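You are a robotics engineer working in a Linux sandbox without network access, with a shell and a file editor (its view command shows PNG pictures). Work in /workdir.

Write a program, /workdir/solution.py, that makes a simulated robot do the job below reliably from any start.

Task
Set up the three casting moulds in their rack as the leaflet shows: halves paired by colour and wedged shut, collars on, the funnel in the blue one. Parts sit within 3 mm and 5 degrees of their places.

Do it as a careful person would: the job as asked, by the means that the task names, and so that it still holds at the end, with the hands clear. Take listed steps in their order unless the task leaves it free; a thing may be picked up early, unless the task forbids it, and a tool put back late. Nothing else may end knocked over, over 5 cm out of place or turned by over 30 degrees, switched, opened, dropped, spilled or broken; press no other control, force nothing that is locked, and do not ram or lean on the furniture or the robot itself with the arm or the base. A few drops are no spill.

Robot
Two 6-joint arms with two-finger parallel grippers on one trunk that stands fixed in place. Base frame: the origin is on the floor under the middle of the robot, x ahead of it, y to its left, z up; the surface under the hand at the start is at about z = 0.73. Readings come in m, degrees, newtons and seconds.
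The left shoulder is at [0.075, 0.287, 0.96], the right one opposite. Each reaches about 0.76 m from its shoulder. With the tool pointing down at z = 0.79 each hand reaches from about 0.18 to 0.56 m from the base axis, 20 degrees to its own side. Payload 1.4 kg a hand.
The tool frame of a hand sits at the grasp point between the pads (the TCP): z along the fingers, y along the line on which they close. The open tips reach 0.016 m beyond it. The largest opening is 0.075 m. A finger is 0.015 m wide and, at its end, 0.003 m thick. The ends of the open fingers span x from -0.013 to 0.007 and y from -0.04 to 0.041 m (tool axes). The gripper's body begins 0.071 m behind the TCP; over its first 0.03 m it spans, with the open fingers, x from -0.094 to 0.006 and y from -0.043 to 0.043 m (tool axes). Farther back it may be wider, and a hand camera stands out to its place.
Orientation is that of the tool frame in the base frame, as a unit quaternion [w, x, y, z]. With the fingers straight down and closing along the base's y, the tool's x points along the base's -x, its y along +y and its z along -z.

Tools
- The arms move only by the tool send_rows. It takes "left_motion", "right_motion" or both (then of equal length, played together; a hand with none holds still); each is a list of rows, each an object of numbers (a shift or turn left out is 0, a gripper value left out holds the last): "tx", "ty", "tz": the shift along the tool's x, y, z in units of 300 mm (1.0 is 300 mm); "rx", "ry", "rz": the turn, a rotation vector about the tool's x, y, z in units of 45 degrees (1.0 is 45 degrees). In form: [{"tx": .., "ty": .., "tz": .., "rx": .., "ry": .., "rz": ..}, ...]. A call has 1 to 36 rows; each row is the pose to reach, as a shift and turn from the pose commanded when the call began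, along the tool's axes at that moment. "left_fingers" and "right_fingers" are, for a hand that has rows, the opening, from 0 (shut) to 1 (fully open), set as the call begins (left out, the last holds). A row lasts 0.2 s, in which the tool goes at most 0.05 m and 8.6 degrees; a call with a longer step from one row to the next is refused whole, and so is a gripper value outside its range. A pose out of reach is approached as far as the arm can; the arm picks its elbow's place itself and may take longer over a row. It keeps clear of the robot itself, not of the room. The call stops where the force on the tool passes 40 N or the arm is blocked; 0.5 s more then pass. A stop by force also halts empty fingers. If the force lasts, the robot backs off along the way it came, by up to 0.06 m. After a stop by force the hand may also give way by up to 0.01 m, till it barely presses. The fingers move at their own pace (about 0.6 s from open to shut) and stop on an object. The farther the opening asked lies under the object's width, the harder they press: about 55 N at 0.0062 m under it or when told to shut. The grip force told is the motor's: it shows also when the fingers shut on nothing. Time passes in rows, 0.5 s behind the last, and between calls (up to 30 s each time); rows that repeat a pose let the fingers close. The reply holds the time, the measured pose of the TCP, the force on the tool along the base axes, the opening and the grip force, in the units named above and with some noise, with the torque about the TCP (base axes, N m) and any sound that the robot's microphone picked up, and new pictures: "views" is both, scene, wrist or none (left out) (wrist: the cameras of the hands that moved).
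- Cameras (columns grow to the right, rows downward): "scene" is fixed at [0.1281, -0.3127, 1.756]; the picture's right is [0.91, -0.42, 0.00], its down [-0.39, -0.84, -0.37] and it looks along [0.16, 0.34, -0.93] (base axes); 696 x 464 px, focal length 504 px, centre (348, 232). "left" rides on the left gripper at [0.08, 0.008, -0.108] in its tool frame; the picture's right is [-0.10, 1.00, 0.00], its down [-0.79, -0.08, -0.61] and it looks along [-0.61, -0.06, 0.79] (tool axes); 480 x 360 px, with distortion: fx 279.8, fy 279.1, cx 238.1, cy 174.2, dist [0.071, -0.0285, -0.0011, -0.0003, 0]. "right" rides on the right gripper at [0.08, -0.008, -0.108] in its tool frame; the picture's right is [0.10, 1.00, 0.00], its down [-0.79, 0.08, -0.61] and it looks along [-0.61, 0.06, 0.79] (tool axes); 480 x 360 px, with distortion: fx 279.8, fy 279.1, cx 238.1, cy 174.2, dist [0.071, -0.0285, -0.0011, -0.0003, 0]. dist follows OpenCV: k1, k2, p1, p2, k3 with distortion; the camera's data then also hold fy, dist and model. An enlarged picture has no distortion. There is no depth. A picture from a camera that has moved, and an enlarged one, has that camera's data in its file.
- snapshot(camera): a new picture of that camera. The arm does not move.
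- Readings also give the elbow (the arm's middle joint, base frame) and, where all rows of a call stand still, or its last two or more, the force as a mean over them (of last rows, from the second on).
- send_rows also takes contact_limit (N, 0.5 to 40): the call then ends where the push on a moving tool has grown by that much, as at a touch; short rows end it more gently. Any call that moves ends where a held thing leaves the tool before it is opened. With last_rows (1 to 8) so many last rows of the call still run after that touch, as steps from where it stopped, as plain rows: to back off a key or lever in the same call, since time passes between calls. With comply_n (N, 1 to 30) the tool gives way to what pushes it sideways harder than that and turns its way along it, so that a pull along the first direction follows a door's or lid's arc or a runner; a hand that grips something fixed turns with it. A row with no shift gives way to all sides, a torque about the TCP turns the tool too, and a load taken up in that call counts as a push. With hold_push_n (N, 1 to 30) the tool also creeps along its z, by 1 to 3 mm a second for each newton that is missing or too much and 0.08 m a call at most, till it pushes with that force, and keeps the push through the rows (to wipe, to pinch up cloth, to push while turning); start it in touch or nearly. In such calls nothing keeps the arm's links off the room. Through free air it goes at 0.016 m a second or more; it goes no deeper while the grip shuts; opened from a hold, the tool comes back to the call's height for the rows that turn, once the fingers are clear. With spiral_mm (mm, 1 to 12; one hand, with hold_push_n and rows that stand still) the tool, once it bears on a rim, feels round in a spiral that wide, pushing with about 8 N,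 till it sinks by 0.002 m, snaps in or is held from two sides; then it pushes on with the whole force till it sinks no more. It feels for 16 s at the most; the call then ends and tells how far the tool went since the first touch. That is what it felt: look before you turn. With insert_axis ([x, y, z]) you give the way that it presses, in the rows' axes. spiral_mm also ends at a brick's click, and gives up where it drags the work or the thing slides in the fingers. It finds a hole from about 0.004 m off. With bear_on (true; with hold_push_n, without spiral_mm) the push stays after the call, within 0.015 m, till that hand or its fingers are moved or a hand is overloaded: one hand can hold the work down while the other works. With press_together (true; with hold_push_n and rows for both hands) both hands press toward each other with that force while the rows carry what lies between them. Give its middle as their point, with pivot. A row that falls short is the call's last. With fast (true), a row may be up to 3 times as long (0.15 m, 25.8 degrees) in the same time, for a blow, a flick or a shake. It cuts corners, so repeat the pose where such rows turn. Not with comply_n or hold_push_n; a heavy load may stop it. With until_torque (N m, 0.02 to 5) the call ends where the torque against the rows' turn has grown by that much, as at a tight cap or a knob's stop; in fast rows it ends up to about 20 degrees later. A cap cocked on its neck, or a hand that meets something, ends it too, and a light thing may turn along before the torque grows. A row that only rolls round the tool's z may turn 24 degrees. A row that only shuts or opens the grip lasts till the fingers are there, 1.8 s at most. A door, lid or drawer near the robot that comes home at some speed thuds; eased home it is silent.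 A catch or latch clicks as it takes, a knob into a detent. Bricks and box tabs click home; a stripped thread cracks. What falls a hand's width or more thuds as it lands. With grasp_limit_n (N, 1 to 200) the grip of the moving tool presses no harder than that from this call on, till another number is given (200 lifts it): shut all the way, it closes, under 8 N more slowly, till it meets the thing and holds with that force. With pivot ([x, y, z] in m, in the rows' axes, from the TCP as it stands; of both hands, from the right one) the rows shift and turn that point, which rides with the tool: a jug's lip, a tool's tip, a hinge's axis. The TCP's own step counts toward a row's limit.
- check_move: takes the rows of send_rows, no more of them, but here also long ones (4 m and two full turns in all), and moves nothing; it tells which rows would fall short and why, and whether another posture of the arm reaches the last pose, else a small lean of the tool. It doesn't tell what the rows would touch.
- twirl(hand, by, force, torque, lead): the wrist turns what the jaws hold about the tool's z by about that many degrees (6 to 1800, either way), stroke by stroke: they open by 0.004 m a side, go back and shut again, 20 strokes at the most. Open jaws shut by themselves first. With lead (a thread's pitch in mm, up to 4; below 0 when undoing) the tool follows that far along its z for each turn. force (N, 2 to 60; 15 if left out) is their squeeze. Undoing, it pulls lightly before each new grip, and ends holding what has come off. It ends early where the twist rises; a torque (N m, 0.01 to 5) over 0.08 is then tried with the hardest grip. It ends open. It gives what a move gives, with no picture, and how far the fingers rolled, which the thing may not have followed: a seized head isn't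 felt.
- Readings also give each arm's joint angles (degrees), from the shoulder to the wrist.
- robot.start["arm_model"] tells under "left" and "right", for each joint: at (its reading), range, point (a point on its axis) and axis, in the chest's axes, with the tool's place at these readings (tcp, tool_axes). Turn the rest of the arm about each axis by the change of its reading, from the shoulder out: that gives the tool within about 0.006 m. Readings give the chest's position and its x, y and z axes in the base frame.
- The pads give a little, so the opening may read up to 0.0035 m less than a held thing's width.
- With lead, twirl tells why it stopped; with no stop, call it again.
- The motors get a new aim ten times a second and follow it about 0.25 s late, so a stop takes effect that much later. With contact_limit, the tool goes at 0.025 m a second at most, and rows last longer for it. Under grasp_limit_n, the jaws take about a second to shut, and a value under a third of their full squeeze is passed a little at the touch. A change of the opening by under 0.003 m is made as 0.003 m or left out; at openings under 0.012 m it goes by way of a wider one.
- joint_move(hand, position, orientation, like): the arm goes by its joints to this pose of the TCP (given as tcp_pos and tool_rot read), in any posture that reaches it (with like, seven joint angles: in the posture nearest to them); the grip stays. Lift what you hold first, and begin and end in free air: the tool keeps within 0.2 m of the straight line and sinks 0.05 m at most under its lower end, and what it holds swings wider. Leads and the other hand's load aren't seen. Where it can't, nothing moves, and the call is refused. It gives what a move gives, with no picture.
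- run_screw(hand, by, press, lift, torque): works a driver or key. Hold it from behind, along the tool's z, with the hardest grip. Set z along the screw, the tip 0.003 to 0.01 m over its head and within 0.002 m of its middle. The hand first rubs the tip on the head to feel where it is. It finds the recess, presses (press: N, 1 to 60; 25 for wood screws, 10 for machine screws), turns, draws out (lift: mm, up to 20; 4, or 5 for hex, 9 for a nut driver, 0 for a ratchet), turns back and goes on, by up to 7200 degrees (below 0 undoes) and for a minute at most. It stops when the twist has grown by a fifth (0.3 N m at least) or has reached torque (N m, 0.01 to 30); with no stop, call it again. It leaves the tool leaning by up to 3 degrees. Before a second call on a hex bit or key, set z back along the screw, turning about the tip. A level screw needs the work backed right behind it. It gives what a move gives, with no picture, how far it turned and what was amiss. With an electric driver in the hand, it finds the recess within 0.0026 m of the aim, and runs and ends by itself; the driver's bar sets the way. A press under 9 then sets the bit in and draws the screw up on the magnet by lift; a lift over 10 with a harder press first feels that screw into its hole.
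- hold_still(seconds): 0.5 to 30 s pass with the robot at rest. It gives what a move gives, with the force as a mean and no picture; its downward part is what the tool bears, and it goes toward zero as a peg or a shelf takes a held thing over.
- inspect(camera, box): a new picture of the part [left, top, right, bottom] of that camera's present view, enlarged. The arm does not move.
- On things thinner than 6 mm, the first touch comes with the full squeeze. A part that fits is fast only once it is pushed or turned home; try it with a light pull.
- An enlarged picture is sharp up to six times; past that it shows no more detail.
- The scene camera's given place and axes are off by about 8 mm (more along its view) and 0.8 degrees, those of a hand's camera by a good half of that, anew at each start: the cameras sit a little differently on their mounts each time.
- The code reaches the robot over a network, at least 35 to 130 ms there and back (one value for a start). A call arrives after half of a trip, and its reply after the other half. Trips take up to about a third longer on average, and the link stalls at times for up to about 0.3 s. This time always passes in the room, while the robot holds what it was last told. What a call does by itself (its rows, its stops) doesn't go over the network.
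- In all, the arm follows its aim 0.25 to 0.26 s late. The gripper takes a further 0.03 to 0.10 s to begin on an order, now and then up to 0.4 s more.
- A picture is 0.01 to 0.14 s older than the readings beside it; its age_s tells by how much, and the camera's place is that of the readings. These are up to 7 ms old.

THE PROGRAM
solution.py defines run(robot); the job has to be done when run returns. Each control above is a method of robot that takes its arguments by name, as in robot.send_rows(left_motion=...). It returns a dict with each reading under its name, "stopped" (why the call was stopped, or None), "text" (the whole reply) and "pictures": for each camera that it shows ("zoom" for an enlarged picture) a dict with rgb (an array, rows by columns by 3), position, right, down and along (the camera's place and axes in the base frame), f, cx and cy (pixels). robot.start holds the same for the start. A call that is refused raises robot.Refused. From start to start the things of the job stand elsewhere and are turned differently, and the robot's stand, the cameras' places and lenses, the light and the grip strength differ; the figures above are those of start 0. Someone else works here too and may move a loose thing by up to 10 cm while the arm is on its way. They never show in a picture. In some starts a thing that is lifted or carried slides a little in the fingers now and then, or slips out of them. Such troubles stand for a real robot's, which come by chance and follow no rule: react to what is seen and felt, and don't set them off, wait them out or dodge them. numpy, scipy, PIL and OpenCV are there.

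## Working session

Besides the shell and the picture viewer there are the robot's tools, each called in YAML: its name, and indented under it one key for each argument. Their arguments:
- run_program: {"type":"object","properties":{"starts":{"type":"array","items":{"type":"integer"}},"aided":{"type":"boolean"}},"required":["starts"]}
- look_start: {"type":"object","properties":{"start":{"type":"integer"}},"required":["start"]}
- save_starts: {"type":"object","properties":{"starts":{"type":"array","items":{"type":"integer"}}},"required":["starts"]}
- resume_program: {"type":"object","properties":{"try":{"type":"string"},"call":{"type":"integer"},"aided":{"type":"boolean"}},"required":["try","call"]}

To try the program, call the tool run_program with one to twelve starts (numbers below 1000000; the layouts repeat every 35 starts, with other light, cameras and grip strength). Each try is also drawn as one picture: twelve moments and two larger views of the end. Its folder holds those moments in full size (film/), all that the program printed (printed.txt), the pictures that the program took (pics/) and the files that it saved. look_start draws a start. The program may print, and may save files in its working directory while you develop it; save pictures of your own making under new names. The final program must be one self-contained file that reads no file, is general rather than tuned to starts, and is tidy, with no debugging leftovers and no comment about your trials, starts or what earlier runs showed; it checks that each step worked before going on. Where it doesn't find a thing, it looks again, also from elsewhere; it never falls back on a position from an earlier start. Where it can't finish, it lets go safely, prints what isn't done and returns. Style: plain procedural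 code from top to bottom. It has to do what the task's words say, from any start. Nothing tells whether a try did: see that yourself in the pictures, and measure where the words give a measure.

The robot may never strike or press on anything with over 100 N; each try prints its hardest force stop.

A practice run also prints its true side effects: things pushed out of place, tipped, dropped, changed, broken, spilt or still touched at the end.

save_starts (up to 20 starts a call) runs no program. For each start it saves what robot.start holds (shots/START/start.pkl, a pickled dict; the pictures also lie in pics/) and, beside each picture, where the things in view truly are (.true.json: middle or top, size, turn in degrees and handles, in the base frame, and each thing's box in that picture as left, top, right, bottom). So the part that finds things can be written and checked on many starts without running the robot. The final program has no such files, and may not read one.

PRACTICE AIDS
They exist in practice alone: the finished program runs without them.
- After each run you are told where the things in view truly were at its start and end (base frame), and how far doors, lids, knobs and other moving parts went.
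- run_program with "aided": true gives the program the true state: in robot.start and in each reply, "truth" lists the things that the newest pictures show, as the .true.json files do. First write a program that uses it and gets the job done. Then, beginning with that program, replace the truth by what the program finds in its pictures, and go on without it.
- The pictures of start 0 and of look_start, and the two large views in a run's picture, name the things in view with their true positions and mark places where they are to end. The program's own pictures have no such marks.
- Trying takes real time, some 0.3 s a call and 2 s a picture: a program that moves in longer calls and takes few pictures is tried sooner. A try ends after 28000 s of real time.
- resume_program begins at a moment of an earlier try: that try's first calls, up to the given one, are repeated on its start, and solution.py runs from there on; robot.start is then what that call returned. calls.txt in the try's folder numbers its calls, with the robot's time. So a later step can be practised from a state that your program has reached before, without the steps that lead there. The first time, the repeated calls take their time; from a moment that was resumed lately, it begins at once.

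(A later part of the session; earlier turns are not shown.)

```bash
cd /workdir && cat src/p5_seeing.py
```

```text
# ---------------------------------------------------------------- finding the bench, calibrating

SURFACE = 0.73
ARM_BELIEF = belief([0.5] * 3, [0.003] * 3)
ARM_ERROR = np.linalg.inv(belief([0.5] * 3, [0.002] * 3))
CAMERA_ERROR = np.linalg.inv(belief([0.15] * 3, [0.0006] * 3))


def on_bench(pose):
    return inverse(S.bench.pose) @ pose


def middle_of(thing):
    return place_of(thing.pose, SHAPES[thing.kind].middle)


def hand_view(hand, picture):
    tool = tool_now(hand)
    own = [moved_solid(tool, body) for body in hand_solids(S.opening[hand])]
    view = make_view(picture, tool @ S.mount[hand], own + TRUNK)
    view.hand, view.tool, view.bench = hand, tool, None
    if held_by(hand):
        S.held.pose = tool @ S.held.grip
    return view


def calibrate_mount(hand, picture):
    """Finds where the camera sits on the hand from the outline of the open fingers."""
    nominal, fingers = camera_mount(hand), finger_outline()
    view = make_view(picture, nominal)
    depths, prior = shift(*np.outer(nominal[:3, 2], np.arange(-0.014, 0.015, 0.002))), belief([0.4] * 3, [0.005] * 3)
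    fits = [fit_shape(view, fingers, pose, prior, reaches=(12, 8, 5, 3, 2, 2), expected=np.eye(4))
            for _, pose in slide_shape(view, fingers, depths, 33, stride=2)[:6]]
    best = max(fits, key=lambda fit: fit.support, default=NO_FIT)
    if best.support > S.mount_support[hand]:
        S.mount[hand], S.mount_support[hand] = inverse(best.pose) @ nominal, best.support


def search_bench(view):
    """Looks for the rack anywhere in a picture, starting from pairs of its colour patches."""
    level = SURFACE - TABLE_Z
    spots = [(y, point_on_level(view, pixel, level + 0.062)) for colour, y in SLOTS.items()
             for pixel, _ in blobs(view.colours[colour] > 0.6, 25)[:8]]
    poses = []
    for y1, first in spots:
        for y2, second in spots:
            if y1 > y2 and abs(length(first - second) / (y1 - y2) - 1) < 0.15:
                yaw = np.degrees(np.arctan2(*(first - second)[1::-1])) - 90
                poses += [shift(*first) @ turn("z", yaw + extra) @ shift(0.047, -y1, -0.062) for extra in (-4, 0, 4)]
    if not poses:
        return NO_FIT
    return find_shape(view, SHAPES["bench"], np.array(poses), 24, belief([3] * 3, [0.015] * 3), tries=6)


def fit_bench(view):
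    """The bench as it appears in a picture; the search is wide while the arm is not calibrated."""
    halves = [step.part for step in S.steps if step.firm and step.kind == "half"]
    form, pose, blockers = SimpleNamespace(**vars(SHAPES["bench"])), S.bench.pose, surroundings(S.bench, *halves)
    for half in halves:
        seat = shift(0, np.clip(on_bench(half.pose)[1, 3] - half.step.pose[1, 3], -0.001, 0.001)) @ half.step.pose
        form.edges = np.vstack([form.edges, moved_edges(seat, SHAPES["half"].edges[::2])])
        form.solids = form.solids + [moved_solid(seat, SHAPES["half"].solids[0])]
    if sum(sighting.hand == view.hand for sighting in S.sightings) >= 3:
        starts = [pose] + [start for _, start in slide_shape(view, form, pose[None], 9, blockers, 3, 0.0)]
        fit = best_of(fit_shape(view, form, start, ARM_BELIEF, blockers, expected=pose) for start in starts)
        if fit.support > 0.5 or fit.count < 200:
            return fit
    poses = np.array([shift(z=z) @ pose @ turn("z", yaw) for yaw in range(-4, 5, 2) for z in (-0.008, 0, 0.008)])
    return find_shape(view, form, poses, 48, belief([3] * 3, [0.015] * 3), blockers, expected=pose)


def spread_at(spread, lever):
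    """The covariance of a pose, given about one point, about the point that lies a lever further on."""
    carry = np.eye(6)
    carry[3:, :3] = np.cross(np.eye(3), lever).T
    return carry @ spread @ carry.T


def calibration_misfit(x, bench):
    """Weighted errors of all sightings of the bench, for joint offsets x[:12] and a bench moved by x[12:]."""
    middle, errors = SHAPES["bench"].middle, [x / np.repeat((2.5, 10, 0.05), (12, 1, 3))]
    bench = bench @ shift(*x[13:]) @ turn("z", x[12])
    for offset, hand in zip((x[:6], x[6:12]), SIDE):
        own = [sighting for sighting in S.sightings if sighting.hand == hand]
        if own:
            q, seen, weights = map(np.array, zip(*[(sighting.q, sighting.bench, sighting.weight) for sighting in own]))
            seen = tool_at(hand, q + offset) @ S.mount[hand] @ seen
            error = np.c_[to_vector(seen @ inverse(bench))[:, :3], place_of(seen, middle) - place_of(bench, middle)]
            errors.append((weights @ error[..., None]).ravel())
    return np.concatenate(errors + [[(bench[2, 3] + TABLE_Z - SURFACE) / 0.004]])


def calibrate_arms(view, fit):
    """Adds a sighting of the bench, then refits the joint offsets and the place of the bench to all of them."""
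    lever = place_of(fit.pose, SHAPES["bench"].middle) - view.camera[:3, 3]
    spread = 4 * np.linalg.inv(fit.information) + 1.5 * spread_at(CAMERA_ERROR, lever)
    S.sightings.append(SimpleNamespace(hand=view.hand, q=joints_now(view.hand) - S.offset[view.hand],
                                       bench=inverse(view.camera) @ fit.pose,
                                       weight=np.linalg.inv(np.linalg.cholesky(spread))))
    x = np.r_[S.offset["left"], S.offset["right"], np.zeros(4)]
    for _ in range(3):
        error = calibration_misfit(x, S.bench.pose)
        slope = np.array([calibration_misfit(x + step, S.bench.pose) - error for step in np.eye(16) * 1e-5]).T / 1e-5
        weight = 1 / (1 + (error / 3) ** 2) ** 0.5
        x = x - np.linalg.solve((slope.T * weight) @ slope, (slope.T * weight) @ error)
    S.offset = {"left": x[:6], "right": x[6:12]}
    bench = S.bench.pose @ shift(*x[13:]) @ turn("z", x[12])
    for thing in filter(None, S.parts + [S.leaflet]):
        thing.pose = bench @ on_bench(thing.pose)
    S.bench.pose = bench


def take_view(hand, picture):
    """Turns a picture into a view; view.bench is the bench as it appears there, if it does."""
    view = hand_view(hand, picture)
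    fit = fit_bench(view) if S.bench else search_bench(view)
    glimpse = S.leaflet and fit.support > 0.6 and fit.count > 35
    if fit.support > 0.5 and fit.tint > 0.6 and fit.count > (100 if S.bench else 200):
        if S.bench is None:
            level = shift(*fit.pose[:2, 3], SURFACE - TABLE_Z) @ turn("z", heading(fit.pose))
            S.bench = SimpleNamespace(kind="bench", pose=level)
        seen = inverse(view.camera) @ fit.pose
        calibrate_arms(view, fit)
        view = hand_view(hand, picture)
        view.bench = view.camera @ seen
    elif glimpse:
        view.bench = fit.pose
    if view.bench is not None:
        view.bench_spread = np.linalg.inv(fit.information / 4 + ARM_BELIEF)
    return view


# ---------------------------------------------------------------- finding the parts

GROUNDS = [(FLOOR_Z, (-0.03, BACK_X, -0.15, 0.15)), (0.0, BOARD), (TABLE_Z, (-9, 9, -9, 9))]
LEVEL, LEANING = belief((0.5, 0.5, 20), (0.02, 0.02, 0.001)), belief([15] * 3, [0.015] * 3)


def foot_of(form, pose):
    corners = transform(pose, form.corners)
    return corners[corners[:, 2] < corners[:, 2].min() + 0.003].mean(0)


def resting(view, form, pose, grounds=GROUNDS):
    """The pose moved along its line of sight until it rests in the rack, on the board or on the table."""
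    sight = place_of(pose, form.middle) - view.camera[:3, 3]
    for level, (x0, x1, y0, y1) in grounds:
        drop = S.bench.pose[2, 3] + level - transform(pose, form.corners)[:, 2].min()
        moved = shift(*sight * drop / min(sight[2], -0.02)) @ pose
        x, y, _ = place_of(inverse(S.bench.pose), foot_of(form, moved))
        if x0 < x < x1 and y0 < y < y1:
            break
    return moved


def leaning_belief(form, pose):
    """A leaning part may be turned any way, but its foot stays on the ground."""
    height = np.r_[np.cross(foot_of(form, pose) - place_of(pose, form.middle), (0, 0, 1)), 0, 0, 1]
    return LEANING + np.outer(height, height) / 0.0015 ** 2


def search_leaflet(view):
    """Keeps the best fit of the leaflet so far, and counts the views that agree on it."""
    form, blockers = SHAPES["leaflet"], surroundings(S.leaflet)
    poses = [S.bench.pose @ shift(x, y, TABLE_Z) @ turn("z", yaw)
             for x in (0.14, 0.19) for y in np.arange(-0.16, 0.17, 0.04) for yaw in range(-12, 13, 4)]
    fit = best_of(fit_shape(view, form, resting(view, form, pose), LEVEL, blockers, (12, 8, 5, 3, 2))
                  for _, pose in slide_shape(view, form, np.array(poses), 21, blockers)[:6])
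    if fit.score > 0.65 and fit.count > 45 and np.linalg.inv(fit.information + LEVEL)[3:, 3:].trace() < 0.004 ** 2:
        same = S.leaflet and length(fit.pose[:3, 3] - S.leaflet.pose[:3, 3]) < 0.012
        if not S.leaflet or evidence(fit) > S.leaflet.evidence:
            S.leaflet = SimpleNamespace(kind="leaflet", pose=fit.pose, evidence=evidence(fit), sure=same)
        S.leaflet.sure = S.leaflet.sure or same


def ledges_at(view, pixel):
    """The tops of the rack's walls and of the moulds on which a thing that shows at a pixel may lie."""
    ledges = [(0.07, (BACK_X, 0.056, -0.155, 0.155)), (0.062, (-0.056, -0.0355, -0.155, 0.155))]
    ledges += [(MOULD_Z, (FRONT_X, BACK_X, y - 0.029, y + 0.029))
               for colour, y in SLOTS.items() if step_of("back half", colour).part]
    found = []
    for level, (x0, x1, y0, y1) in ledges:
        x, y, _ = place_of(inverse(S.bench.pose), point_on_level(view, pixel, S.bench.pose[2, 3] + level + 0.015))
        if x0 - 0.02 < x < x1 + 0.02 and y0 - 0.02 < y < y1 + 0.02:
            found.append((level, (x0, x1, y0, y1)))
    return found


def likely_poses(view, form, rests, pixel, height, blockers):
    """The poses near a pixel that suit a picture best, for a shape that lies in one of these ways at a height."""
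    found = []
    for rest in rests:
        spot = point_on_level(view, pixel, height + 1.6 * place_of(rest, form.middle)[2])
        scale = view.focal[0] / length(spot - view.camera[:3, 3])
        reach = int(0.8 * length(form.corners - form.middle).max() * scale)
        poses = shift(*spot[:2], height) @ turn("z", np.arange(0, 360, 12)) @ rest
        if form.axial and abs(rest[2, 2]) > 0.99:
            poses = shift(z=np.array([-0.012, 0, 0.012])) @ poses[0]
        found += slide_shape(view, form, poses, reach, blockers, max(2, round(2e-3 * scale)))[:3]
    return [pose for _, pose in sorted(found, key=lambda item: -item[0])[:7]]


def search_part(view, kind, pixel, blockers, grounds):
    """Tries every way in which a part can lie near a pixel; gives the best fit and the belief behind it.
    A part that is lost may have come to lean in any way."""
    form, height = SHAPES[kind], S.bench.pose[2, 3] + (0.0 if grounds is GROUNDS else grounds[0][0])
    starts = likely_poses(view, form, form.rests, pixel, height, blockers)
    level = best_of(fit_shape(view, form, resting(view, form, pose, grounds), LEVEL, blockers) for pose in starts)
    if kind == S.lost:
        level = level if is_clear_fit(level) else NO_FIT
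        starts += likely_poses(view, form, form.leans, pixel, height, blockers)
    if kind == S.lost or 0.3 < level.score < 0.72:
        leaning = best_of(fit_shape(view, form, pose, LEANING, blockers, (10, 8, 5, 5, 3, 2, 2)) for pose in starts)
        if leaning.score > level.score + 0.13:
            pose = resting(view, form, leaning.pose, grounds)
            prior = leaning_belief(form, pose)
            leaning = fit_shape(view, form, pose, prior, blockers, (4, 3, 2, 2))
            if leaning.score > level.score + 0.1 and evidence(leaning) > evidence(level):
                return leaning, prior, kind
    return level, LEVEL, kind


def clues(view):
    """Masks of the pixels that may belong to a part, with the kinds of part that they suggest."""
    palest = view.smooth.min(-1)
    width = int(0.075 * view.focal[0] / (view.camera[2, 3] - SURFACE)) | 1
    ground = cv2.morphologyEx(palest, cv2.MORPH_OPEN, np.ones((width, width)))
    return [(view.colours[STRIPE] > 0.6, ["half"]),
            (view.colours[RED] > 0.6, ["funnel", "wedge"]),
            (view.colours[BROWN] > 0.6, ["wedge"]),
            ((view.colours[WHITE] > 0.5) & (palest > 1.22 * ground + 8), ["collar", "half"])]


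def is_clear_fit(fit):
    return fit.score > 0.53 and fit.weakest > 0.42 and fit.share > 0.5 and evidence(fit) > 8


def is_match(fit):
    """Enough for a part that is expected there; in shade its colour may be lost."""
    return fit.score > 0.45 or fit.support > 0.6


def note_sighting(view, part, fit):
    """Records where a part was seen from, and the colour of its stripe."""
    part.misses, part.seen_in, part.fit = 0, view.number, fit
    if is_clear_fit(fit) and all(length(eye - view.camera[:3, 3]) > 0.06 for eye in part.eyes):
        part.eyes.append(view.camera[:3, 3])
    inside = (fit.seen.colours[:, 0] == STRIPE) & (fit.seen.signs[:, 0] > 0)
    pixels = fit.seen.pixels[inside] + 1.5 * fit.seen.normals[inside]
    for colour in SLOTS:
        part.votes[colour] += colour_at(view, colour, pixels).sum()


def can_rest(kind, pose):
    return any(abs(pose[2, 2] - rest[2, 2]) < 0.05 if SHAPES[kind].axial else pose[2, :3] @ rest[2, :3] > 0.998
               for rest in SHAPES[kind].rests)


def new_part(kind, fit, prior):
    """merits tell how the part's look-alike poses compare with this one; spread is the pose's covariance."""
    possible = [can_rest(kind, fit.pose @ twin) or not can_rest(kind, fit.pose) for twin in SHAPES[kind].twins]
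    spread = np.linalg.inv(prior + np.linalg.inv(9 * np.linalg.inv(fit.information + np.eye(6)) + ARM_ERROR))
    return SimpleNamespace(kind=kind, pose=fit.pose, spread=spread, merits=np.where(possible, 0.0, -99.0), eyes=[],
                           votes=dict.fromkeys(SLOTS, 0.0), step=None, checks=0)


def overlaps(part, solids):
    middle = SHAPES[part.kind].middle
    core = transform(part.pose, middle + 0.7 * (outer_points(part.kind) - middle))
    return ball_gaps(core, 0.0, solids) < -0.001


def holds_its_own(known, rival, fit):
    """Whether a known part stands against a new fit; between its look-alike poses only its merits decide."""
    middle = SHAPES[known.kind].middle
    changes = [change_between(known.pose @ twin, rival.pose, middle) for twin in SHAPES[known.kind].twins[1:]]
    alike = any(length(change[:3]) < 0.1 and length(change[3:]) < 0.005 for change in changes)
    return not known.misses and (alike and known.kind == rival.kind or evidence(known.fit) + 6 > evidence(fit))


def explained(view, shaky):
    """The mask of the pixels that the robot, the rack's labels and the well-known things account for."""
    label = rectangle(-0.056, -0.04, 0.031, 0.062)
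    labels = [moved_solid(S.bench.pose, prism(label, y - 0.025, y + 0.025)) for y in SLOTS.values()]
    matched = [SimpleNamespace(kind=part.kind, pose=part.fit.pose)
               for part in S.parts if part.seen_in == view.number and part.fit.score > 0.7]
    return outline_mask(view, view.blockers + surroundings(S.bench, *shaky) + solids_of(matched) + labels, 3)


def may_be_part(view, pixel, area):
    """Whether a patch lies near enough on the table and has a likely size."""
    spot = point_on_level(view, pixel, S.bench.pose[2, 3] + 0.03)
    x, y, _ = place_of(inverse(S.bench.pose), spot)
    distance = length(spot - view.camera[:3, 3])
    on_table = -0.3 < x < (0.32 if S.leaflet else BOARD[1]) and abs(y) < 0.56
    return on_table and distance < 0.65 and 0.006 < np.sqrt(area) * distance / view.focal[0] < 0.12


def find_new_parts(view):
    """Explains the coloured patches that no known part accounts for well."""
    shaky = [part for part in S.parts if (not is_sure(part) if part.step else
                                          part.misses or part.seen_in == view.number and part.fit.score < 0.58)]
    known = explained(view, shaky)
    for mask, kinds in clues(view):
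        for pixel, area in blobs(cv2.erode((mask & ~known).astype(np.uint8), np.ones((2, 2))), 12)[:10]:
            if known[int(pixel[1]), int(pixel[0])] or not may_be_part(view, pixel, area):
                continue
            solids = surroundings(*shaky)
            choices = [GROUNDS] + [[ledge] for ledge in ledges_at(view, pixel) if S.upset]
            found = [search_part(view, kind, pixel, solids, grounds) for kind in kinds for grounds in choices]
            fit, prior, kind = max(found, key=lambda item: evidence(item[0]))
            all_firm = all(step.firm for step in S.steps if step.kind == kind)
            if all_firm or not is_clear_fit(fit) or (prior is not LEVEL and fit.score < 0.62):
                continue
            part = new_part(kind, fit, prior)
            rivals = [other for other in shaky if overlaps(part, solids_of([other]))]
            if overlaps(part, solids) or any(holds_its_own(other, part, fit) for other in rivals):
                continue
            note_sighting(view, part, fit)
            forget(*rivals)
            S.parts.append(part)
            known |= outline_mask(view, solids_of([part]), 3)


def refit(view, part, expected, spread, reach=9):
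    """The best fit of a part near an expected pose, with more starts along a direction in which that is uncertain."""
    form, prior, blockers = SHAPES[part.kind], np.linalg.inv(spread), surroundings(part)
    sizes, directions = np.linalg.eigh(spread[3:, 3:])
    sides = (0, -1, 1, 2) if sizes[2] > 0.006 ** 2 else (0,)
    poses = shift(*np.outer(directions[:, 2] * np.sqrt(sizes[2]), sides)) @ expected
    starts = [expected] + [pose for _, pose in slide_shape(view, form, poses, reach, blockers, 2)]
    return best_of(fit_shape(view, form, pose, prior, blockers, (6, 4, 3, 2, 2), expected) for pose in starts)


def in_rack(points):
    x, y, _ = transform(inverse(S.bench.pose), points).T
    return (abs(x) < 0.06) & (abs(y) < 0.16)


def track(view, part):
    """Updates a known part from a view, as a Kalman filter does, and drops it when it is plainly gone."""
    form, drift, error, spread = SHAPES[part.kind], np.eye(4), ARM_ERROR, part.spread
    if view.bench is not None and in_rack([middle_of(part)]):
        drift = view.bench @ inverse(S.bench.pose)
        error = spread_at(view.bench_spread, middle_of(part) - middle_of(S.bench)) + CAMERA_ERROR
    blockers = in_the_way(view, view.blockers + surroundings(part), form, part.pose)
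    seen = edges_in_view(view, form, drift @ part.pose, blockers)
    distance = length(middle_of(part) - view.camera[:3, 3])
    if len(seen.points) < 20 or seen.share < (0.2 if part.step else 0.45) or distance > 0.6:
        return
    if not part.step:
        spread = spread + np.diag(np.r_[0, 0, np.radians(2), 0.0015, 0.0015, 0] ** 2)
    fits = [refit(view, part, drift @ part.pose @ twin, spread + error) if merit > -40 else NO_FIT
            for twin, merit in zip(form.twins, part.merits)]
    best = 0
    if any(is_clear_fit(fit) for fit in fits):
        part.merits += [max(0, ((fit.score + 2 * fit.support) / 3 - 0.4) * fit.count) for fit in fits]
        best = part.merits.argmax()
        part.merits = part.merits[np.arange(len(fits)) ^ best] - part.merits[best]
        part.pose = part.pose @ form.twins[best]
    fit = fits[best]
    _tracked(view, part, fit, seen)  # dbg
    if is_match(fit) and (part.step or fit.weakest > 0.25 or fit.support > 0.75):
        distrust, prior = 6 + 40 * ramp(fit.score, 0.7, 0.45), np.linalg.inv(spread + error)
        gain = spread @ np.linalg.inv(spread + error + distrust * np.linalg.inv(fit.information + np.eye(6)))
        change = change_between(part.pose, inverse(drift) @ fit.pose, form.middle)
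        measured = change + np.linalg.solve(fit.information + np.eye(6), prior @ change)
        part.pose, part.spread = nudged(part.pose, form.middle, gain @ measured), spread - gain @ spread
        note_sighting(view, part, fit)
    elif not part.step or len(seen.points) > 30:
        part.misses += 2 if fit.support < 0.35 and seen.share > 0.7 else 1
        if part.misses >= min(len(part.eyes), 2) and not part.step:
            forget(part)


def forget(*parts):
    """Drops parts that are not where they were; the survey will look round their last places first."""
    S.parts = [part for part in S.parts if not any(part is other for other in parts)]
    for part in parts:
        if part.step:
            reopen(part.step)
        S.interest += 3 * (length((transform(S.bench.pose, CELLS) - middle_of(part))[:, :2]) < 0.14)


def fit_held(view):
    """Measures how the part sits between the fingers; it may have slid or swung there."""
    part, form = S.held, SHAPES[S.held.kind]
    fit = refit(view, part, part.pose, np.linalg.inv(belief((1, 3, 1), (0.003, 0.001, 0.003), view.tool)), 12)
    if fit.support < 0.6 and fit.share > 0.45:
        slides = np.outer(-view.tool[2, :3] * (1, 0, 1), (0.014, 0.028))
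        moves = np.concatenate([shift(z=np.array([0, 0.008])), turn("x", (-10, 10)), shift(*slides)])
        poses = view.tool @ turn("y", np.arange(-60, 61, 6))[:, None] @ moves @ part.grip
        prior = belief((4, 10, 4), (0.008, 0.0015, 0.008), view.tool)
        swung = find_shape(view, form, poses.reshape(-1, 4, 4), 30, prior, surroundings(part), 5)
        if swung.score > max(0.55, fit.support + 0.12) and swung.count > max(30, 0.6 * fit.count):
            fit = swung
    _held(view, fit)  # dbg
    if is_match(fit):
        part.pose, part.grip, part.seen_in = fit.pose, inverse(view.tool) @ fit.pose, view.number


def look(hand, picture=None):
    """Takes a picture with a hand's camera and updates all that it shows."""
    picture = picture or S.robot.snapshot(camera=hand)["pictures"][hand]
    if S.mount_support[hand] < 0.9 and S.opening[hand] > OPEN - 0.001 and not S.held:
        calibrate_mount(hand, picture)
    view = S.last_view[hand] = take_view(hand, picture)
    view.number = S.views = S.views + 1
    if held_by(hand):
        fit_held(view)
    if S.bench:
        if not (S.leaflet and S.leaflet.sure):
            search_leaflet(view)
        for part in sorted(S.parts, key=lambda part: length(middle_of(part) - view.camera[:3, 3])):
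            if part is not S.held:
                track(view, part)
        if not S.held:
            find_new_parts(view)
    return view


# ---------------------------------------------------------------- looking around

CELLS = np.array([(x, y, 0.012) for x in np.arange(-0.24, 0.29, 0.025) for y in np.arange(-0.5, 0.51, 0.025)])
ON_BOARD = (abs(CELLS[:, 1]) < BOARD[3]) & (CELLS[:, 0] > BOARD[0]) & (CELLS[:, 0] < BOARD[1])


def would_show(hand, tool, points, solids):
    """How well a hand's camera would show each point from a tool pose, from 0 to 1."""
    view = SimpleNamespace(**{**vars(S.last_view[hand]), "camera": tool @ S.mount[hand]})
    pixels, depth = project(view, points)
    shows = in_frame(view, pixels, 35) & (depth > 0.05)
    fingers = np.zeros(len(points), bool)
    fingers[shows] = S.finger_mask[hand][pixels[shows, 1].astype(int), pixels[shows, 0].astype(int)]
    shows &= ~fingers
    shows[shows] = ~hidden(solids, points[shows], view.camera[:3, 3])
    return shows * ramp(length(points - view.camera[:3, 3]), 0.65, 0.3)


def viewpoints(hand, points, weights, distances, count=500):
    """Random postures, clear of everything, in which a hand's camera points at one of these weighted points."""
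    draw = S.random.uniform
    targets = points[S.random.choice(len(points), count, p=weights / weights.sum())]
    yaws, pitches, rolls = draw(-150, 150, count), draw(-55, 25, count) * draw(0, 1, count), draw(-20, 20, count)
    tools = turn("z", yaws) @ turn("y", pitches) @ turn("x", rolls) @ DOWN
    cameras = tools @ S.mount[hand]
    sights = cameras[:, :3, :3] @ unit(np.array([0, -0.33, 1]))
    tools[:, :3, 3] = targets - sights * draw(*distances, (count, 1)) - cameras[:, :3, 3]
    q = joints_for(hand, tools)
    q = q[(joint_room(as_read(hand, q)) > 6) & (sights[:, 2] < -0.45) & (abs(on_bench(tools)[:, 1, 3]) < 0.45)]
    return q[arm_gaps(hand, q, OPEN, obstacles() + [moved_solid(S.bench.pose, LOOSE_ZONE)]) > 0.025] if len(q) else q


def look_at(points, weights, hands=tuple(SIDE), distances=(0.24, 0.45), solids=None):
    """Looks from the posture that shows the most of these weighted points; tells how well each showed."""
    options, solids = [], TRUNK + surroundings() if solids is None else solids
    for hand in hands:
        for posture in viewpoints(hand, points, weights, distances)[:40]:
            shown = would_show(hand, tool_at(hand, posture), points, solids)
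            options.append((shown @ weights / (200 + joint_distance(posture, joints_now(hand))), hand, posture, shown))
    for _, hand, posture, shown in sorted(options, key=lambda option: -option[0])[:3]:
        try:
            travel(hand, posture, OPEN)
        except Trouble as trouble:
            print(trouble)
            continue
        look(hand)
        return shown
    return np.zeros(len(points))


def look_at_part(part):
    """Looks at a part from close by, and from another side than before."""
    points = transform(part.pose, outer_points(part.kind)) + (0, 0, 0.002)
    look_at(points, np.ones(len(points)), distances=(0.2, 0.33), solids=TRUNK + surroundings(part))


def colour_of(half):
    colour = max(half.votes, key=half.votes.get)
    return colour if half.votes[colour] > max(12, 0.6 * sum(half.votes.values())) else None


def is_sure(part):
    if part.step:
        return part.step.firm or part.misses < 3
    return len(part.eyes) >= 2 and part.merits[1:].max(initial=-99) < (-20 if part.checks < 4 else 1)


def is_complete(kind):
    return sum(part.kind == kind and is_sure(part) for part in S.parts) >= COUNTS[kind]


def survey(kinds, limit):
    """Looks over the board and the table until all parts of these kinds are known for sure."""
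    for _ in range(limit):
        missing = [kind for kind in kinds if not is_complete(kind)]
        doubtful = [part for part in S.parts if part.kind in missing and not is_sure(part) and part.checks < 4]
        if not missing:
            S.interest = np.where(ON_BOARD, 0.1, 0.03)
            return
        if doubtful:
            doubtful[0].checks += 1
            look_at_part(doubtful[0])
        else:
            S.interest *= 1 - 0.9 * look_at(transform(S.bench.pose, CELLS), S.interest)


def get_bearings():
    """Finds the bench and the leaflet, and calibrates both arms on the bench."""
    for hand in SIDE:
        look(hand, S.robot.start["pictures"][hand])
    for swing in (0, -25, 15, -50):
        for hand in SIDE:
            send(hand, [OVERVIEW + (swing, 0, 0, 0, 0, swing)] * 2)
            view = look(hand)
            S.finger_mask[hand] = outline_mask(view, view.blockers[:-len(TRUNK)], 20)
            send(hand, [OVERVIEW])
        if S.bench:
            break
    else:
        raise Trouble("the rack was not found")
    rack = [(x, y, 0.075) for x in (-0.05, 0.05) for y in (-0.15, 0, 0.15)]
    sheet = [(x, y, z) for x, z in ((0.14, 0.01), (0.2, 0.12)) for y in np.arange(-0.35, 0.36, 0.05)]
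    for hand in SIDE:
        for _ in range(6):
            if sum(sighting.hand == hand for sighting in S.sightings) < 4:
                look_at(transform(S.bench.pose, rack), np.ones(len(rack)), [hand])
        for _ in range(3):
            if not (S.leaflet and S.leaflet.sure):
                look_at(transform(S.bench.pose, sheet), np.ones(len(sheet)), [hand], (0.35, 0.6), TRUNK)
```

```bash
cd /workdir && cat src/p4_motion.py && cat build.sh && cat dev/drops.py && cat dev/main_long.py && cat tmp/ed.py
```

```text
# ---------------------------------------------------------------- moving the arms
# Plans are made in true joint angles.  They differ from the readings by an error that is
# learnt from the pictures, and the readings trail the aim by the joints' friction.

FRICTION = np.array([0.2, 0.6, 0.3, 0.2, 0.3, 0.3])
PLAY = np.array([0.16, 0.04, 0.03, 0.04, 0.03, 0.05])
STIFFNESS = 100.0
WEIGHTS = {"half": 1.7, "wedge": 0.2, "collar": 0.3, "funnel": 0.2}
ROW_KEYS, ROW_UNITS = ("rx", "ry", "rz", "tx", "ty", "tz"), np.repeat((np.pi / 4, 0.3), 3)


class Trouble(Exception):
    """A step did not go as planned."""


def sag(q):
    """How far the links bend down at the joints, which grows with the lever of the gripper's weight."""
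    slopes = np.radians(np.cumsum(q[..., 1:4], -1))
    wrist = 0.14 * np.sin(slopes[..., 2])
    elbow = wrist + 0.25 * np.sin(slopes[..., 1] - 0.24)
    shoulder = elbow + 0.264 * np.sin(slopes[..., 0])
    return np.stack([0 * wrist, 1.5 * (shoulder - 0.3), 1.5 * (elbow - 0.25), 2.5 * wrist, 0 * wrist, 0 * wrist], -1)


def joints_now(hand):
    return S.read[hand] + sag(S.read[hand]) + S.play[hand] + S.offset[hand]


def tool_now(hand):
    return tool_at(hand, joints_now(hand))


def held_by(hand):
    return S.held if S.held and S.held.hand == hand else None


def as_read(hand, q):
    return q - sag(q) - S.offset[hand]


def take_readings(reply):
    """Notes the joint angles, openings and forces of a reply; the read tool pose gives the angles more finely."""
    S.reply = reply  # dbg
    for hand in SIDE:
        w, x, y, z = reply[hand + "_tool_rot"]
        tool = shift(*reply[hand + "_tcp_pos"])
        tool[:3, :3] = Rotation.from_quat([x, y, z, w]).as_matrix()
        q = joints_for(hand, tool)
        q = q if np.isfinite(q).all() else np.delete(np.array(reply[hand + "_joint angles"], float), 2)
        S.play[hand] = np.clip(S.play.get(hand, 0) + S.read.get(hand, q) - q, -PLAY, PLAY)
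        S.read[hand] = q
        S.opening[hand], S.force[hand] = reply[hand + "_opening"], reply[hand + "_ft_force"]
    if S.held:
        S.held.pose = tool_now(S.held.hand) @ S.held.grip


def send(hand, aims, step=0.04, **options):
    """Leads the arm through these joint aims in rows no longer than step; a stop on the way is a Trouble."""
    path, previous = [], S.aim[hand]
    for aim in aims:
        tools = tool_at(hand, np.linspace(previous, aim, 25))
        moves = to_vector(inverse(tools[:-1]) @ tools[1:])
        count = max(24 * length(moves[:, 3:]).max() / step,
                    24 * np.degrees(length(moves[:, :3]).max()) / min(8.0, 400 * step),
                    abs(aim - previous)[1:3].max() / max(200 * step, 1.5))
        path += list(np.linspace(previous, aim, int(count) + 2)[1:])
        previous = aim
    while path:
        batch, path = np.array(path[:36]), path[36:]
        moves = to_vector(inverse(tool_at(hand, S.aim[hand])) @ tool_at(hand, batch))
        rows = [dict(zip(ROW_KEYS, row)) for row in (moves / ROW_UNITS).tolist()]
        try:
            reply = S.robot.send_rows(**{hand + "_motion": rows}, **options)
        except S.robot.Refused as refusal:
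            raise Trouble(f"the {hand} arm refused a move ({refusal})") from refusal
        take_readings(reply)
        S.aim[hand] = batch[-1]
        if reply["stopped"] or "out of reach" in reply["text"]:
            S.aim, S.aim_known = dict(S.read), dict.fromkeys(SIDE, False)
            raise Trouble(f"the {hand} arm stopped short ({reply['stopped'] or 'out of reach'})")


def wind_up(hand, q, force):
    """How far the aim must lead the soft joints for the tool to exert a force."""
    q = q[..., None, :]
    levers = (tool_at(hand, q + 0.01 * np.eye(6)) - tool_at(hand, q))[..., :3, 3] / np.radians(0.01)
    return np.degrees(levers @ force / STIFFNESS)


def aim_for(hand, q, coming_from, force=(0, 0, 0)):
    """The aim that brings the joints to rest at q, against their friction and the load, pushing with a force."""
    weight = WEIGHTS[S.held.kind] if held_by(hand) else 0.0
    lead = wind_up(hand, q, np.add(force, (0, 0, weight)))
    return as_read(hand, q) + lead + S.trim[hand] + (FRICTION + PLAY) * np.clip((q - coming_from) / 0.15, -1, 1)


def straight_path(hand, tool):
    """The postures on the straight line from the present pose to a tool pose."""
    start = tool_now(hand)
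    move = to_vector(inverse(start) @ tool)
    shares = np.linspace(0, 1, 2 + int(length(move[3:]) / 0.018))
    return joints_for(hand, np.array([start @ from_vector(move * share) for share in shares]))


def glide(hand, tool, step=0.02, force=(0, 0, 0)):
    """Moves the tool along a straight line, pushing with a force."""
    path = straight_path(hand, tool)
    if joint_room(as_read(hand, path[1:])).min() < 0:
        raise Trouble(f"the {hand} arm cannot follow a straight line here")
    send(hand, aim_for(hand, path[1:], path[:-1], force), step)
    _note("glide", hand, tool)  # dbg


def expect_at(hand, tool):
    """It is a Trouble if the tool has been held up on a way that should have been free; it may sag, though."""
    error = (tool_now(hand) - tool)[:3, 3]
    if length(error * (1, 1, 1 if error[2] > 0 else 0.3)) > 0.008:
        raise Trouble(f"the {hand} hand met something on its way")


def come_to_rest(hand):
    """Waits until the arm has stopped swinging."""
    for _ in range(4):
        before = tool_now(hand)
        send(hand, [S.aim[hand]])
        if length((tool_now(hand) - before)[:3, 3]) < 0.0007:
            return


def relax(hand):
    """Takes the tension out of the joints without moving them."""
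    send(hand, [S.read[hand]], 0.008)


def set_fingers(hand, opening, **options):
    send(hand, [S.aim[hand]] * 4, **{hand + "_fingers": float(np.clip(opening / OPEN, 0, 1))}, **options)


# ---------------------------------------------------------------- keeping clear

def solids_of(things):
    return [moved_solid(thing.pose, body) for thing in things for body in SHAPES[thing.kind].solids]


def surroundings(*but):
    return solids_of([thing for thing in [S.bench, S.leaflet] + S.parts if thing and not any(thing is x for x in but)])


def obstacles(*but):
    zones = [moved_solid(S.bench.pose, zone) for zone in ([TABLE] if S.leaflet else [TABLE, LEAFLET_ZONE])]
    return TRUNK + zones + surroundings(*but)


def ball_gaps(centres, radii, solids, enough=0.03):
    """For each set of balls, its distance from the nearest solid, counted up to enough."""
    flat, sizes = centres.reshape(-1, 3), np.broadcast_to(radii, centres.shape[:-1]).ravel()
    gaps = np.full(len(flat), enough)
    low, high = flat.T - sizes - enough, flat.T + sizes + enough
    for body in solids:
        least, most = body.corners.min(0), body.corners.max(0)
        near = np.flatnonzero((low[2] < most[2]) & (low[1] < most[1]) & (high[1] > least[1]))
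        near = near[(low[0, near] < most[0]) & (high[0, near] > least[0]) & (high[2, near] > least[2])]
        beyond = (flat[near] @ body.planes[:, :3].T + body.planes[:, 3]).max(1, initial=-1.0) - sizes[near]
        gaps[near] = np.minimum(gaps[near], beyond)
    return gaps.reshape(centres.shape[:-1]).min(-1)


@lru_cache(None)
def outer_points(kind):
    """Points on and between the corners of a part, to stand for it among obstacles."""
    corners = SHAPES[kind].corners[::1 if len(SHAPES[kind].corners) < 10 else 5]
    pairs = np.triu_indices(len(corners))
    return np.unique(((corners[pairs[0]] + corners[pairs[1]]) / 2).round(3), axis=0)


def arm_gaps(hand, q, opening, solids, load=None):
    """The room left round the arm at each posture; load holds the points of a carried part in the tool frame."""
    _, fore, wrist, tool = link_poses(hand, q)
    balls = hand_balls(opening)
    if load is not None:
        balls = np.vstack([balls, np.c_[load, np.zeros(len(load))]])
    groups = ((tool, balls), (wrist, WRIST_BALLS), (fore, FORE_BALLS))
    centres = np.concatenate([transform(pose, group[:, :3]) for pose, group in groups], -2)
    return ball_gaps(centres, np.concatenate([group[:, 3] for _, group in groups]), solids)


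def joint_distance(a, b):
    return length((a - b) * (1, 1, 1, 0.6, 0.6, 0.3))


def leg_is_clear(hand, a, b, opening, solids, load):
    """Whether the arm keeps its distance from a to b; near the ends it may be as close as it is there."""
    path = np.linspace(a, b, 3 + int(joint_distance(a, b) / 2))
    tips = tool_at(hand, path)[:, :3, 3]
    for group, enough in (([moved_solid(S.bench.pose, LOOSE_ZONE)], 0.01), (solids, 0.02)):
        gaps = arm_gaps(hand, path, opening, group, load)
        wanted = np.minimum(gaps[0] + 0.2 * length(tips - tips[0]), gaps[-1] + 0.2 * length(tips - tips[-1]))
        if (gaps < np.minimum(wanted, enough) - 0.002).any():
            return False
    return True


def find_route(hand, start, goal, opening, solids, load):
    """The shortest chain of postures that leads to the goal clear of everything, or None."""
    if leg_is_clear(hand, start, goal, opening, solids, load):
        return [goal]
    ends = tool_at(hand, np.array([start, goal]))
    raised = joints_for(hand, shift(z=np.array([0.03, 0.06, 0.1, 0.15]))[:, None] @ ends).reshape(-1, 6)
    between = start + S.random.rand(80, 1).round(1) * (goal - start)
    between += S.random.randn(80, 6) * (10, 12, 12, 10, 8, 15) - (0, 12, 0, 0, 0, 0)
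    drawn_in = [end + (OVERVIEW - end) * (0, 1, 1, 1, 1, 0) * share
                for end in (start, goal) for share in (0.15, 0.3, 0.6, 1)]
    ways = np.vstack([raised, drawn_in, between, OVERVIEW])
    ways = ways[joint_room(as_read(hand, ways)) > 2]
    nodes = np.vstack([start, goal, ways[arm_gaps(hand, ways, opening, solids, load) > 0.02]])
    queue, done = [(0.0, 0.0, [0])], set()
    while queue:
        _, cost, chain = heapq.heappop(queue)
        last = chain[-1]
        if last in done or (last and not leg_is_clear(hand, nodes[chain[-2]], nodes[last], opening, solids, load)):
            continue
        if last == 1:
            return list(nodes[chain[1:]])
        done.add(last)
        for i in set(range(len(nodes))) - done:
            so_far = cost + joint_distance(nodes[last], nodes[i]) + 3
            heapq.heappush(queue, (so_far + 1.3 * joint_distance(nodes[i], nodes[1]), so_far, chain + [i]))
    return None


def regain_aim(hand):
    """After a stop the commanded pose is known only roughly; a move to an absolute pose settles it."""
    tool = tool_at(hand, S.aim[hand])
    x, y, z, w = Rotation.from_matrix(tool[:3, :3]).as_quat().tolist()
    try:
        take_readings(S.robot.joint_move(hand=hand, position=tool[:3, 3].tolist(), orientation=[w, x, y, z],
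                                         like=np.insert(S.aim[hand], 2, 0).tolist()))
    except S.robot.Refused:
        return
    S.aim_known[hand] = True


def back_away(hand, distance, step=0.02):
    """Draws the hand back along its fingers, or else upwards, as far as the arm allows."""
    tool = tool_now(hand)
    for end in [end for way in (distance, distance / 2) for end in (tool @ shift(z=-way), shift(z=way) @ tool)]:
        path = straight_path(hand, end)
        if joint_room(as_read(hand, path[1:])).min() > 0.5 and arm_gaps(hand, path[-1], S.opening[hand], TRUNK) > 0:
            return glide(hand, end, step)


def travel(hand, goal, opening=None):
    """Brings an arm to a posture through free air, after the other arm has made way."""
    if goal is not PARKED and joint_distance(joints_now(OTHER[hand]), PARKED) > 15:
        travel(OTHER[hand], PARKED)
    held, width = held_by(hand), max(S.opening[hand], opening or 0)
    load = transform(held.grip, outer_points(held.kind)) if held else None
    for _ in range(3):
        start = joints_now(hand)
        route = find_route(hand, start, goal, width, obstacles(held), load)
        if route:
            break
        if arm_gaps(hand, start, width, obstacles(held) + [moved_solid(S.bench.pose, LOOSE_ZONE)], load) < 0.015:
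            back_away(hand, 0.04)
    else:
        raise Trouble(f"no clear way for the {hand} arm")
    S.trim[hand] *= 0.5
    before = ([start] + route)[-2]
    last_aim = aim_for(hand, goal, before)
    corners = [as_read(hand, q) for q in route[:-1] for _ in range(2)]
    near_goal = last_aim + (before - goal) * min(0.3, 2 / (joint_distance(before, goal) + 1e-6))
    fingers = {hand + "_fingers": min(1.0, opening / OPEN)} if opening is not None else {}
    send(hand, corners + [near_goal, last_aim, last_aim], 0.03 if held else 0.045, **fingers)
    if not S.aim_known[hand]:
        regain_aim(hand)
#!/bin/bash
# usage: build.sh [dev script]; without one, builds the clean program
cd /workdir
if [ -z "$1" ]; then cat src/p*.py | grep -v '# dbg$' > solution.py; else cat src/p*.py dev/hooks.py "$@" > solution.py; fi
python -m py_compile solution.py

# practice only: lets some parts fall during the lift, to exercise the recovery
_pick0=pick;_glide0=glide;_D={}
def pick(move):
    global glide
    if not _D:
        r=np.random.RandomState(int(abs(S.robot.start['left_tcp_pos'][0]*1e4+S.robot.start['right_tcp_pos'][1]*1e7))%2**31)
        _D.update(r=r,n=dict.fromkeys(COUNTS,0),at={'half':set(r.choice(6,1)),'wedge':set(r.choice(4,2,replace=False)),'collar':set(r.choice(4,1)),'funnel':set(r.choice(2,1))})
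    def g(hand,tool,*a,**k):
        kind=move.part.kind
        if S.held:
            _D['n'][kind]+=1
            if _D['n'][kind]-1 in _D['at'][kind]:
                r=_D['r'];now=tool_now(hand);h=min((tool-now)[2,3],r.uniform(.03,.075))
                _glide0(hand,shift(z=h)@now)
                held,S.held=S.held,None
                try:
                    set_fingers(hand,S.opening[hand]+.006);send(hand,[S.aim[hand]]*2);set_fingers(hand,0)
                finally: S.held=held
                send(hand,[S.aim[hand]]*3)
                raise Trouble('LET FALL %s from %.0f mm'%(kind,h*1e3))
        return _glide0(hand,tool,*a,**k)
    glide=g
    try: return _pick0(move)
    finally: glide=_glide0
_run=run
class _Abort(BaseException): pass
def run(robot):
    import traceback,builtins
    global print
    R=_Log(robot);out=open('dbg.txt','w');short=[]
    def print(*a):
        builtins.print(*a,file=out,flush=True)
        if not str(a[0]).startswith(('[','  !!')): short.append(' '.join(map(str,a))[:110])
        if not stop and (len(short)>16 or getattr(S,'views',0)>520): stop.append(1);raise _Abort
    stop=[]
    try: _run(R)
    except _Abort: short.append('ABORT')
    except Exception: stop.append(1);print(traceback.format_exc());short.append(traceback.format_exc()[-300:])
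    finally:
        stop.append(1);R.save();_pickle.dump(_STATES,open('states.pkl','wb'));_pickle.dump(_RES,open('res.pkl','wb'));print('cpu %.0f views %d troubles %d'%(_time.process_time(),S.views,len(short)-1))
        builtins.print('\n'.join(short[-2:]))
def sub(f,a,b,n=1):
    f='/workdir/src/'+{'1':'p1_frames','2':'p2_shapes','3':'p3_vision','4':'p4_motion','5':'p5_seeing','6':'p6_planning','7':'p7_handling'}[str(f)]+'.py'
    s=open(f).read();assert s.count(a)>=1,(f,a);open(f,'w').write(s.replace(a,b) if n==0 else s.replace(a,b,n))
def fn(f,name,new):
    """replace the top-level function name"""
    import re
    f='/workdir/src/'+{'1':'p1_frames','2':'p2_shapes','3':'p3_vision','4':'p4_motion','5':'p5_seeing','6':'p6_planning','7':'p7_handling'}[str(f)]+'.py'
    s=open(f).read();i=s.index('\ndef '+name+'(')+1;m=re.search(r'\n\n\n(?=\S)',s[i:]);j=i+m.start() if m else len(s.rstrip('\n'))
    open(f,'w').write(s[:i]+new.strip('\n')+s[j:] if new else s[:i]+s[j:].lstrip('\n'))
```

```bash
cd /workdir && ls runs/037_start186 && cat runs/037_start186/printed.txt | tail -30; grep -n -i "drop" runs/037_start186/dbg.txt | head -20
```

```text
calls.txt
dbg.txt
film
film.png
log.pkl
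pics
printed.txt
res.pkl
solution.py
states.pkl
Not done: wedge of the yellow mould, collar of the yellow mould
cpu 511 views 309 troubles 9
```

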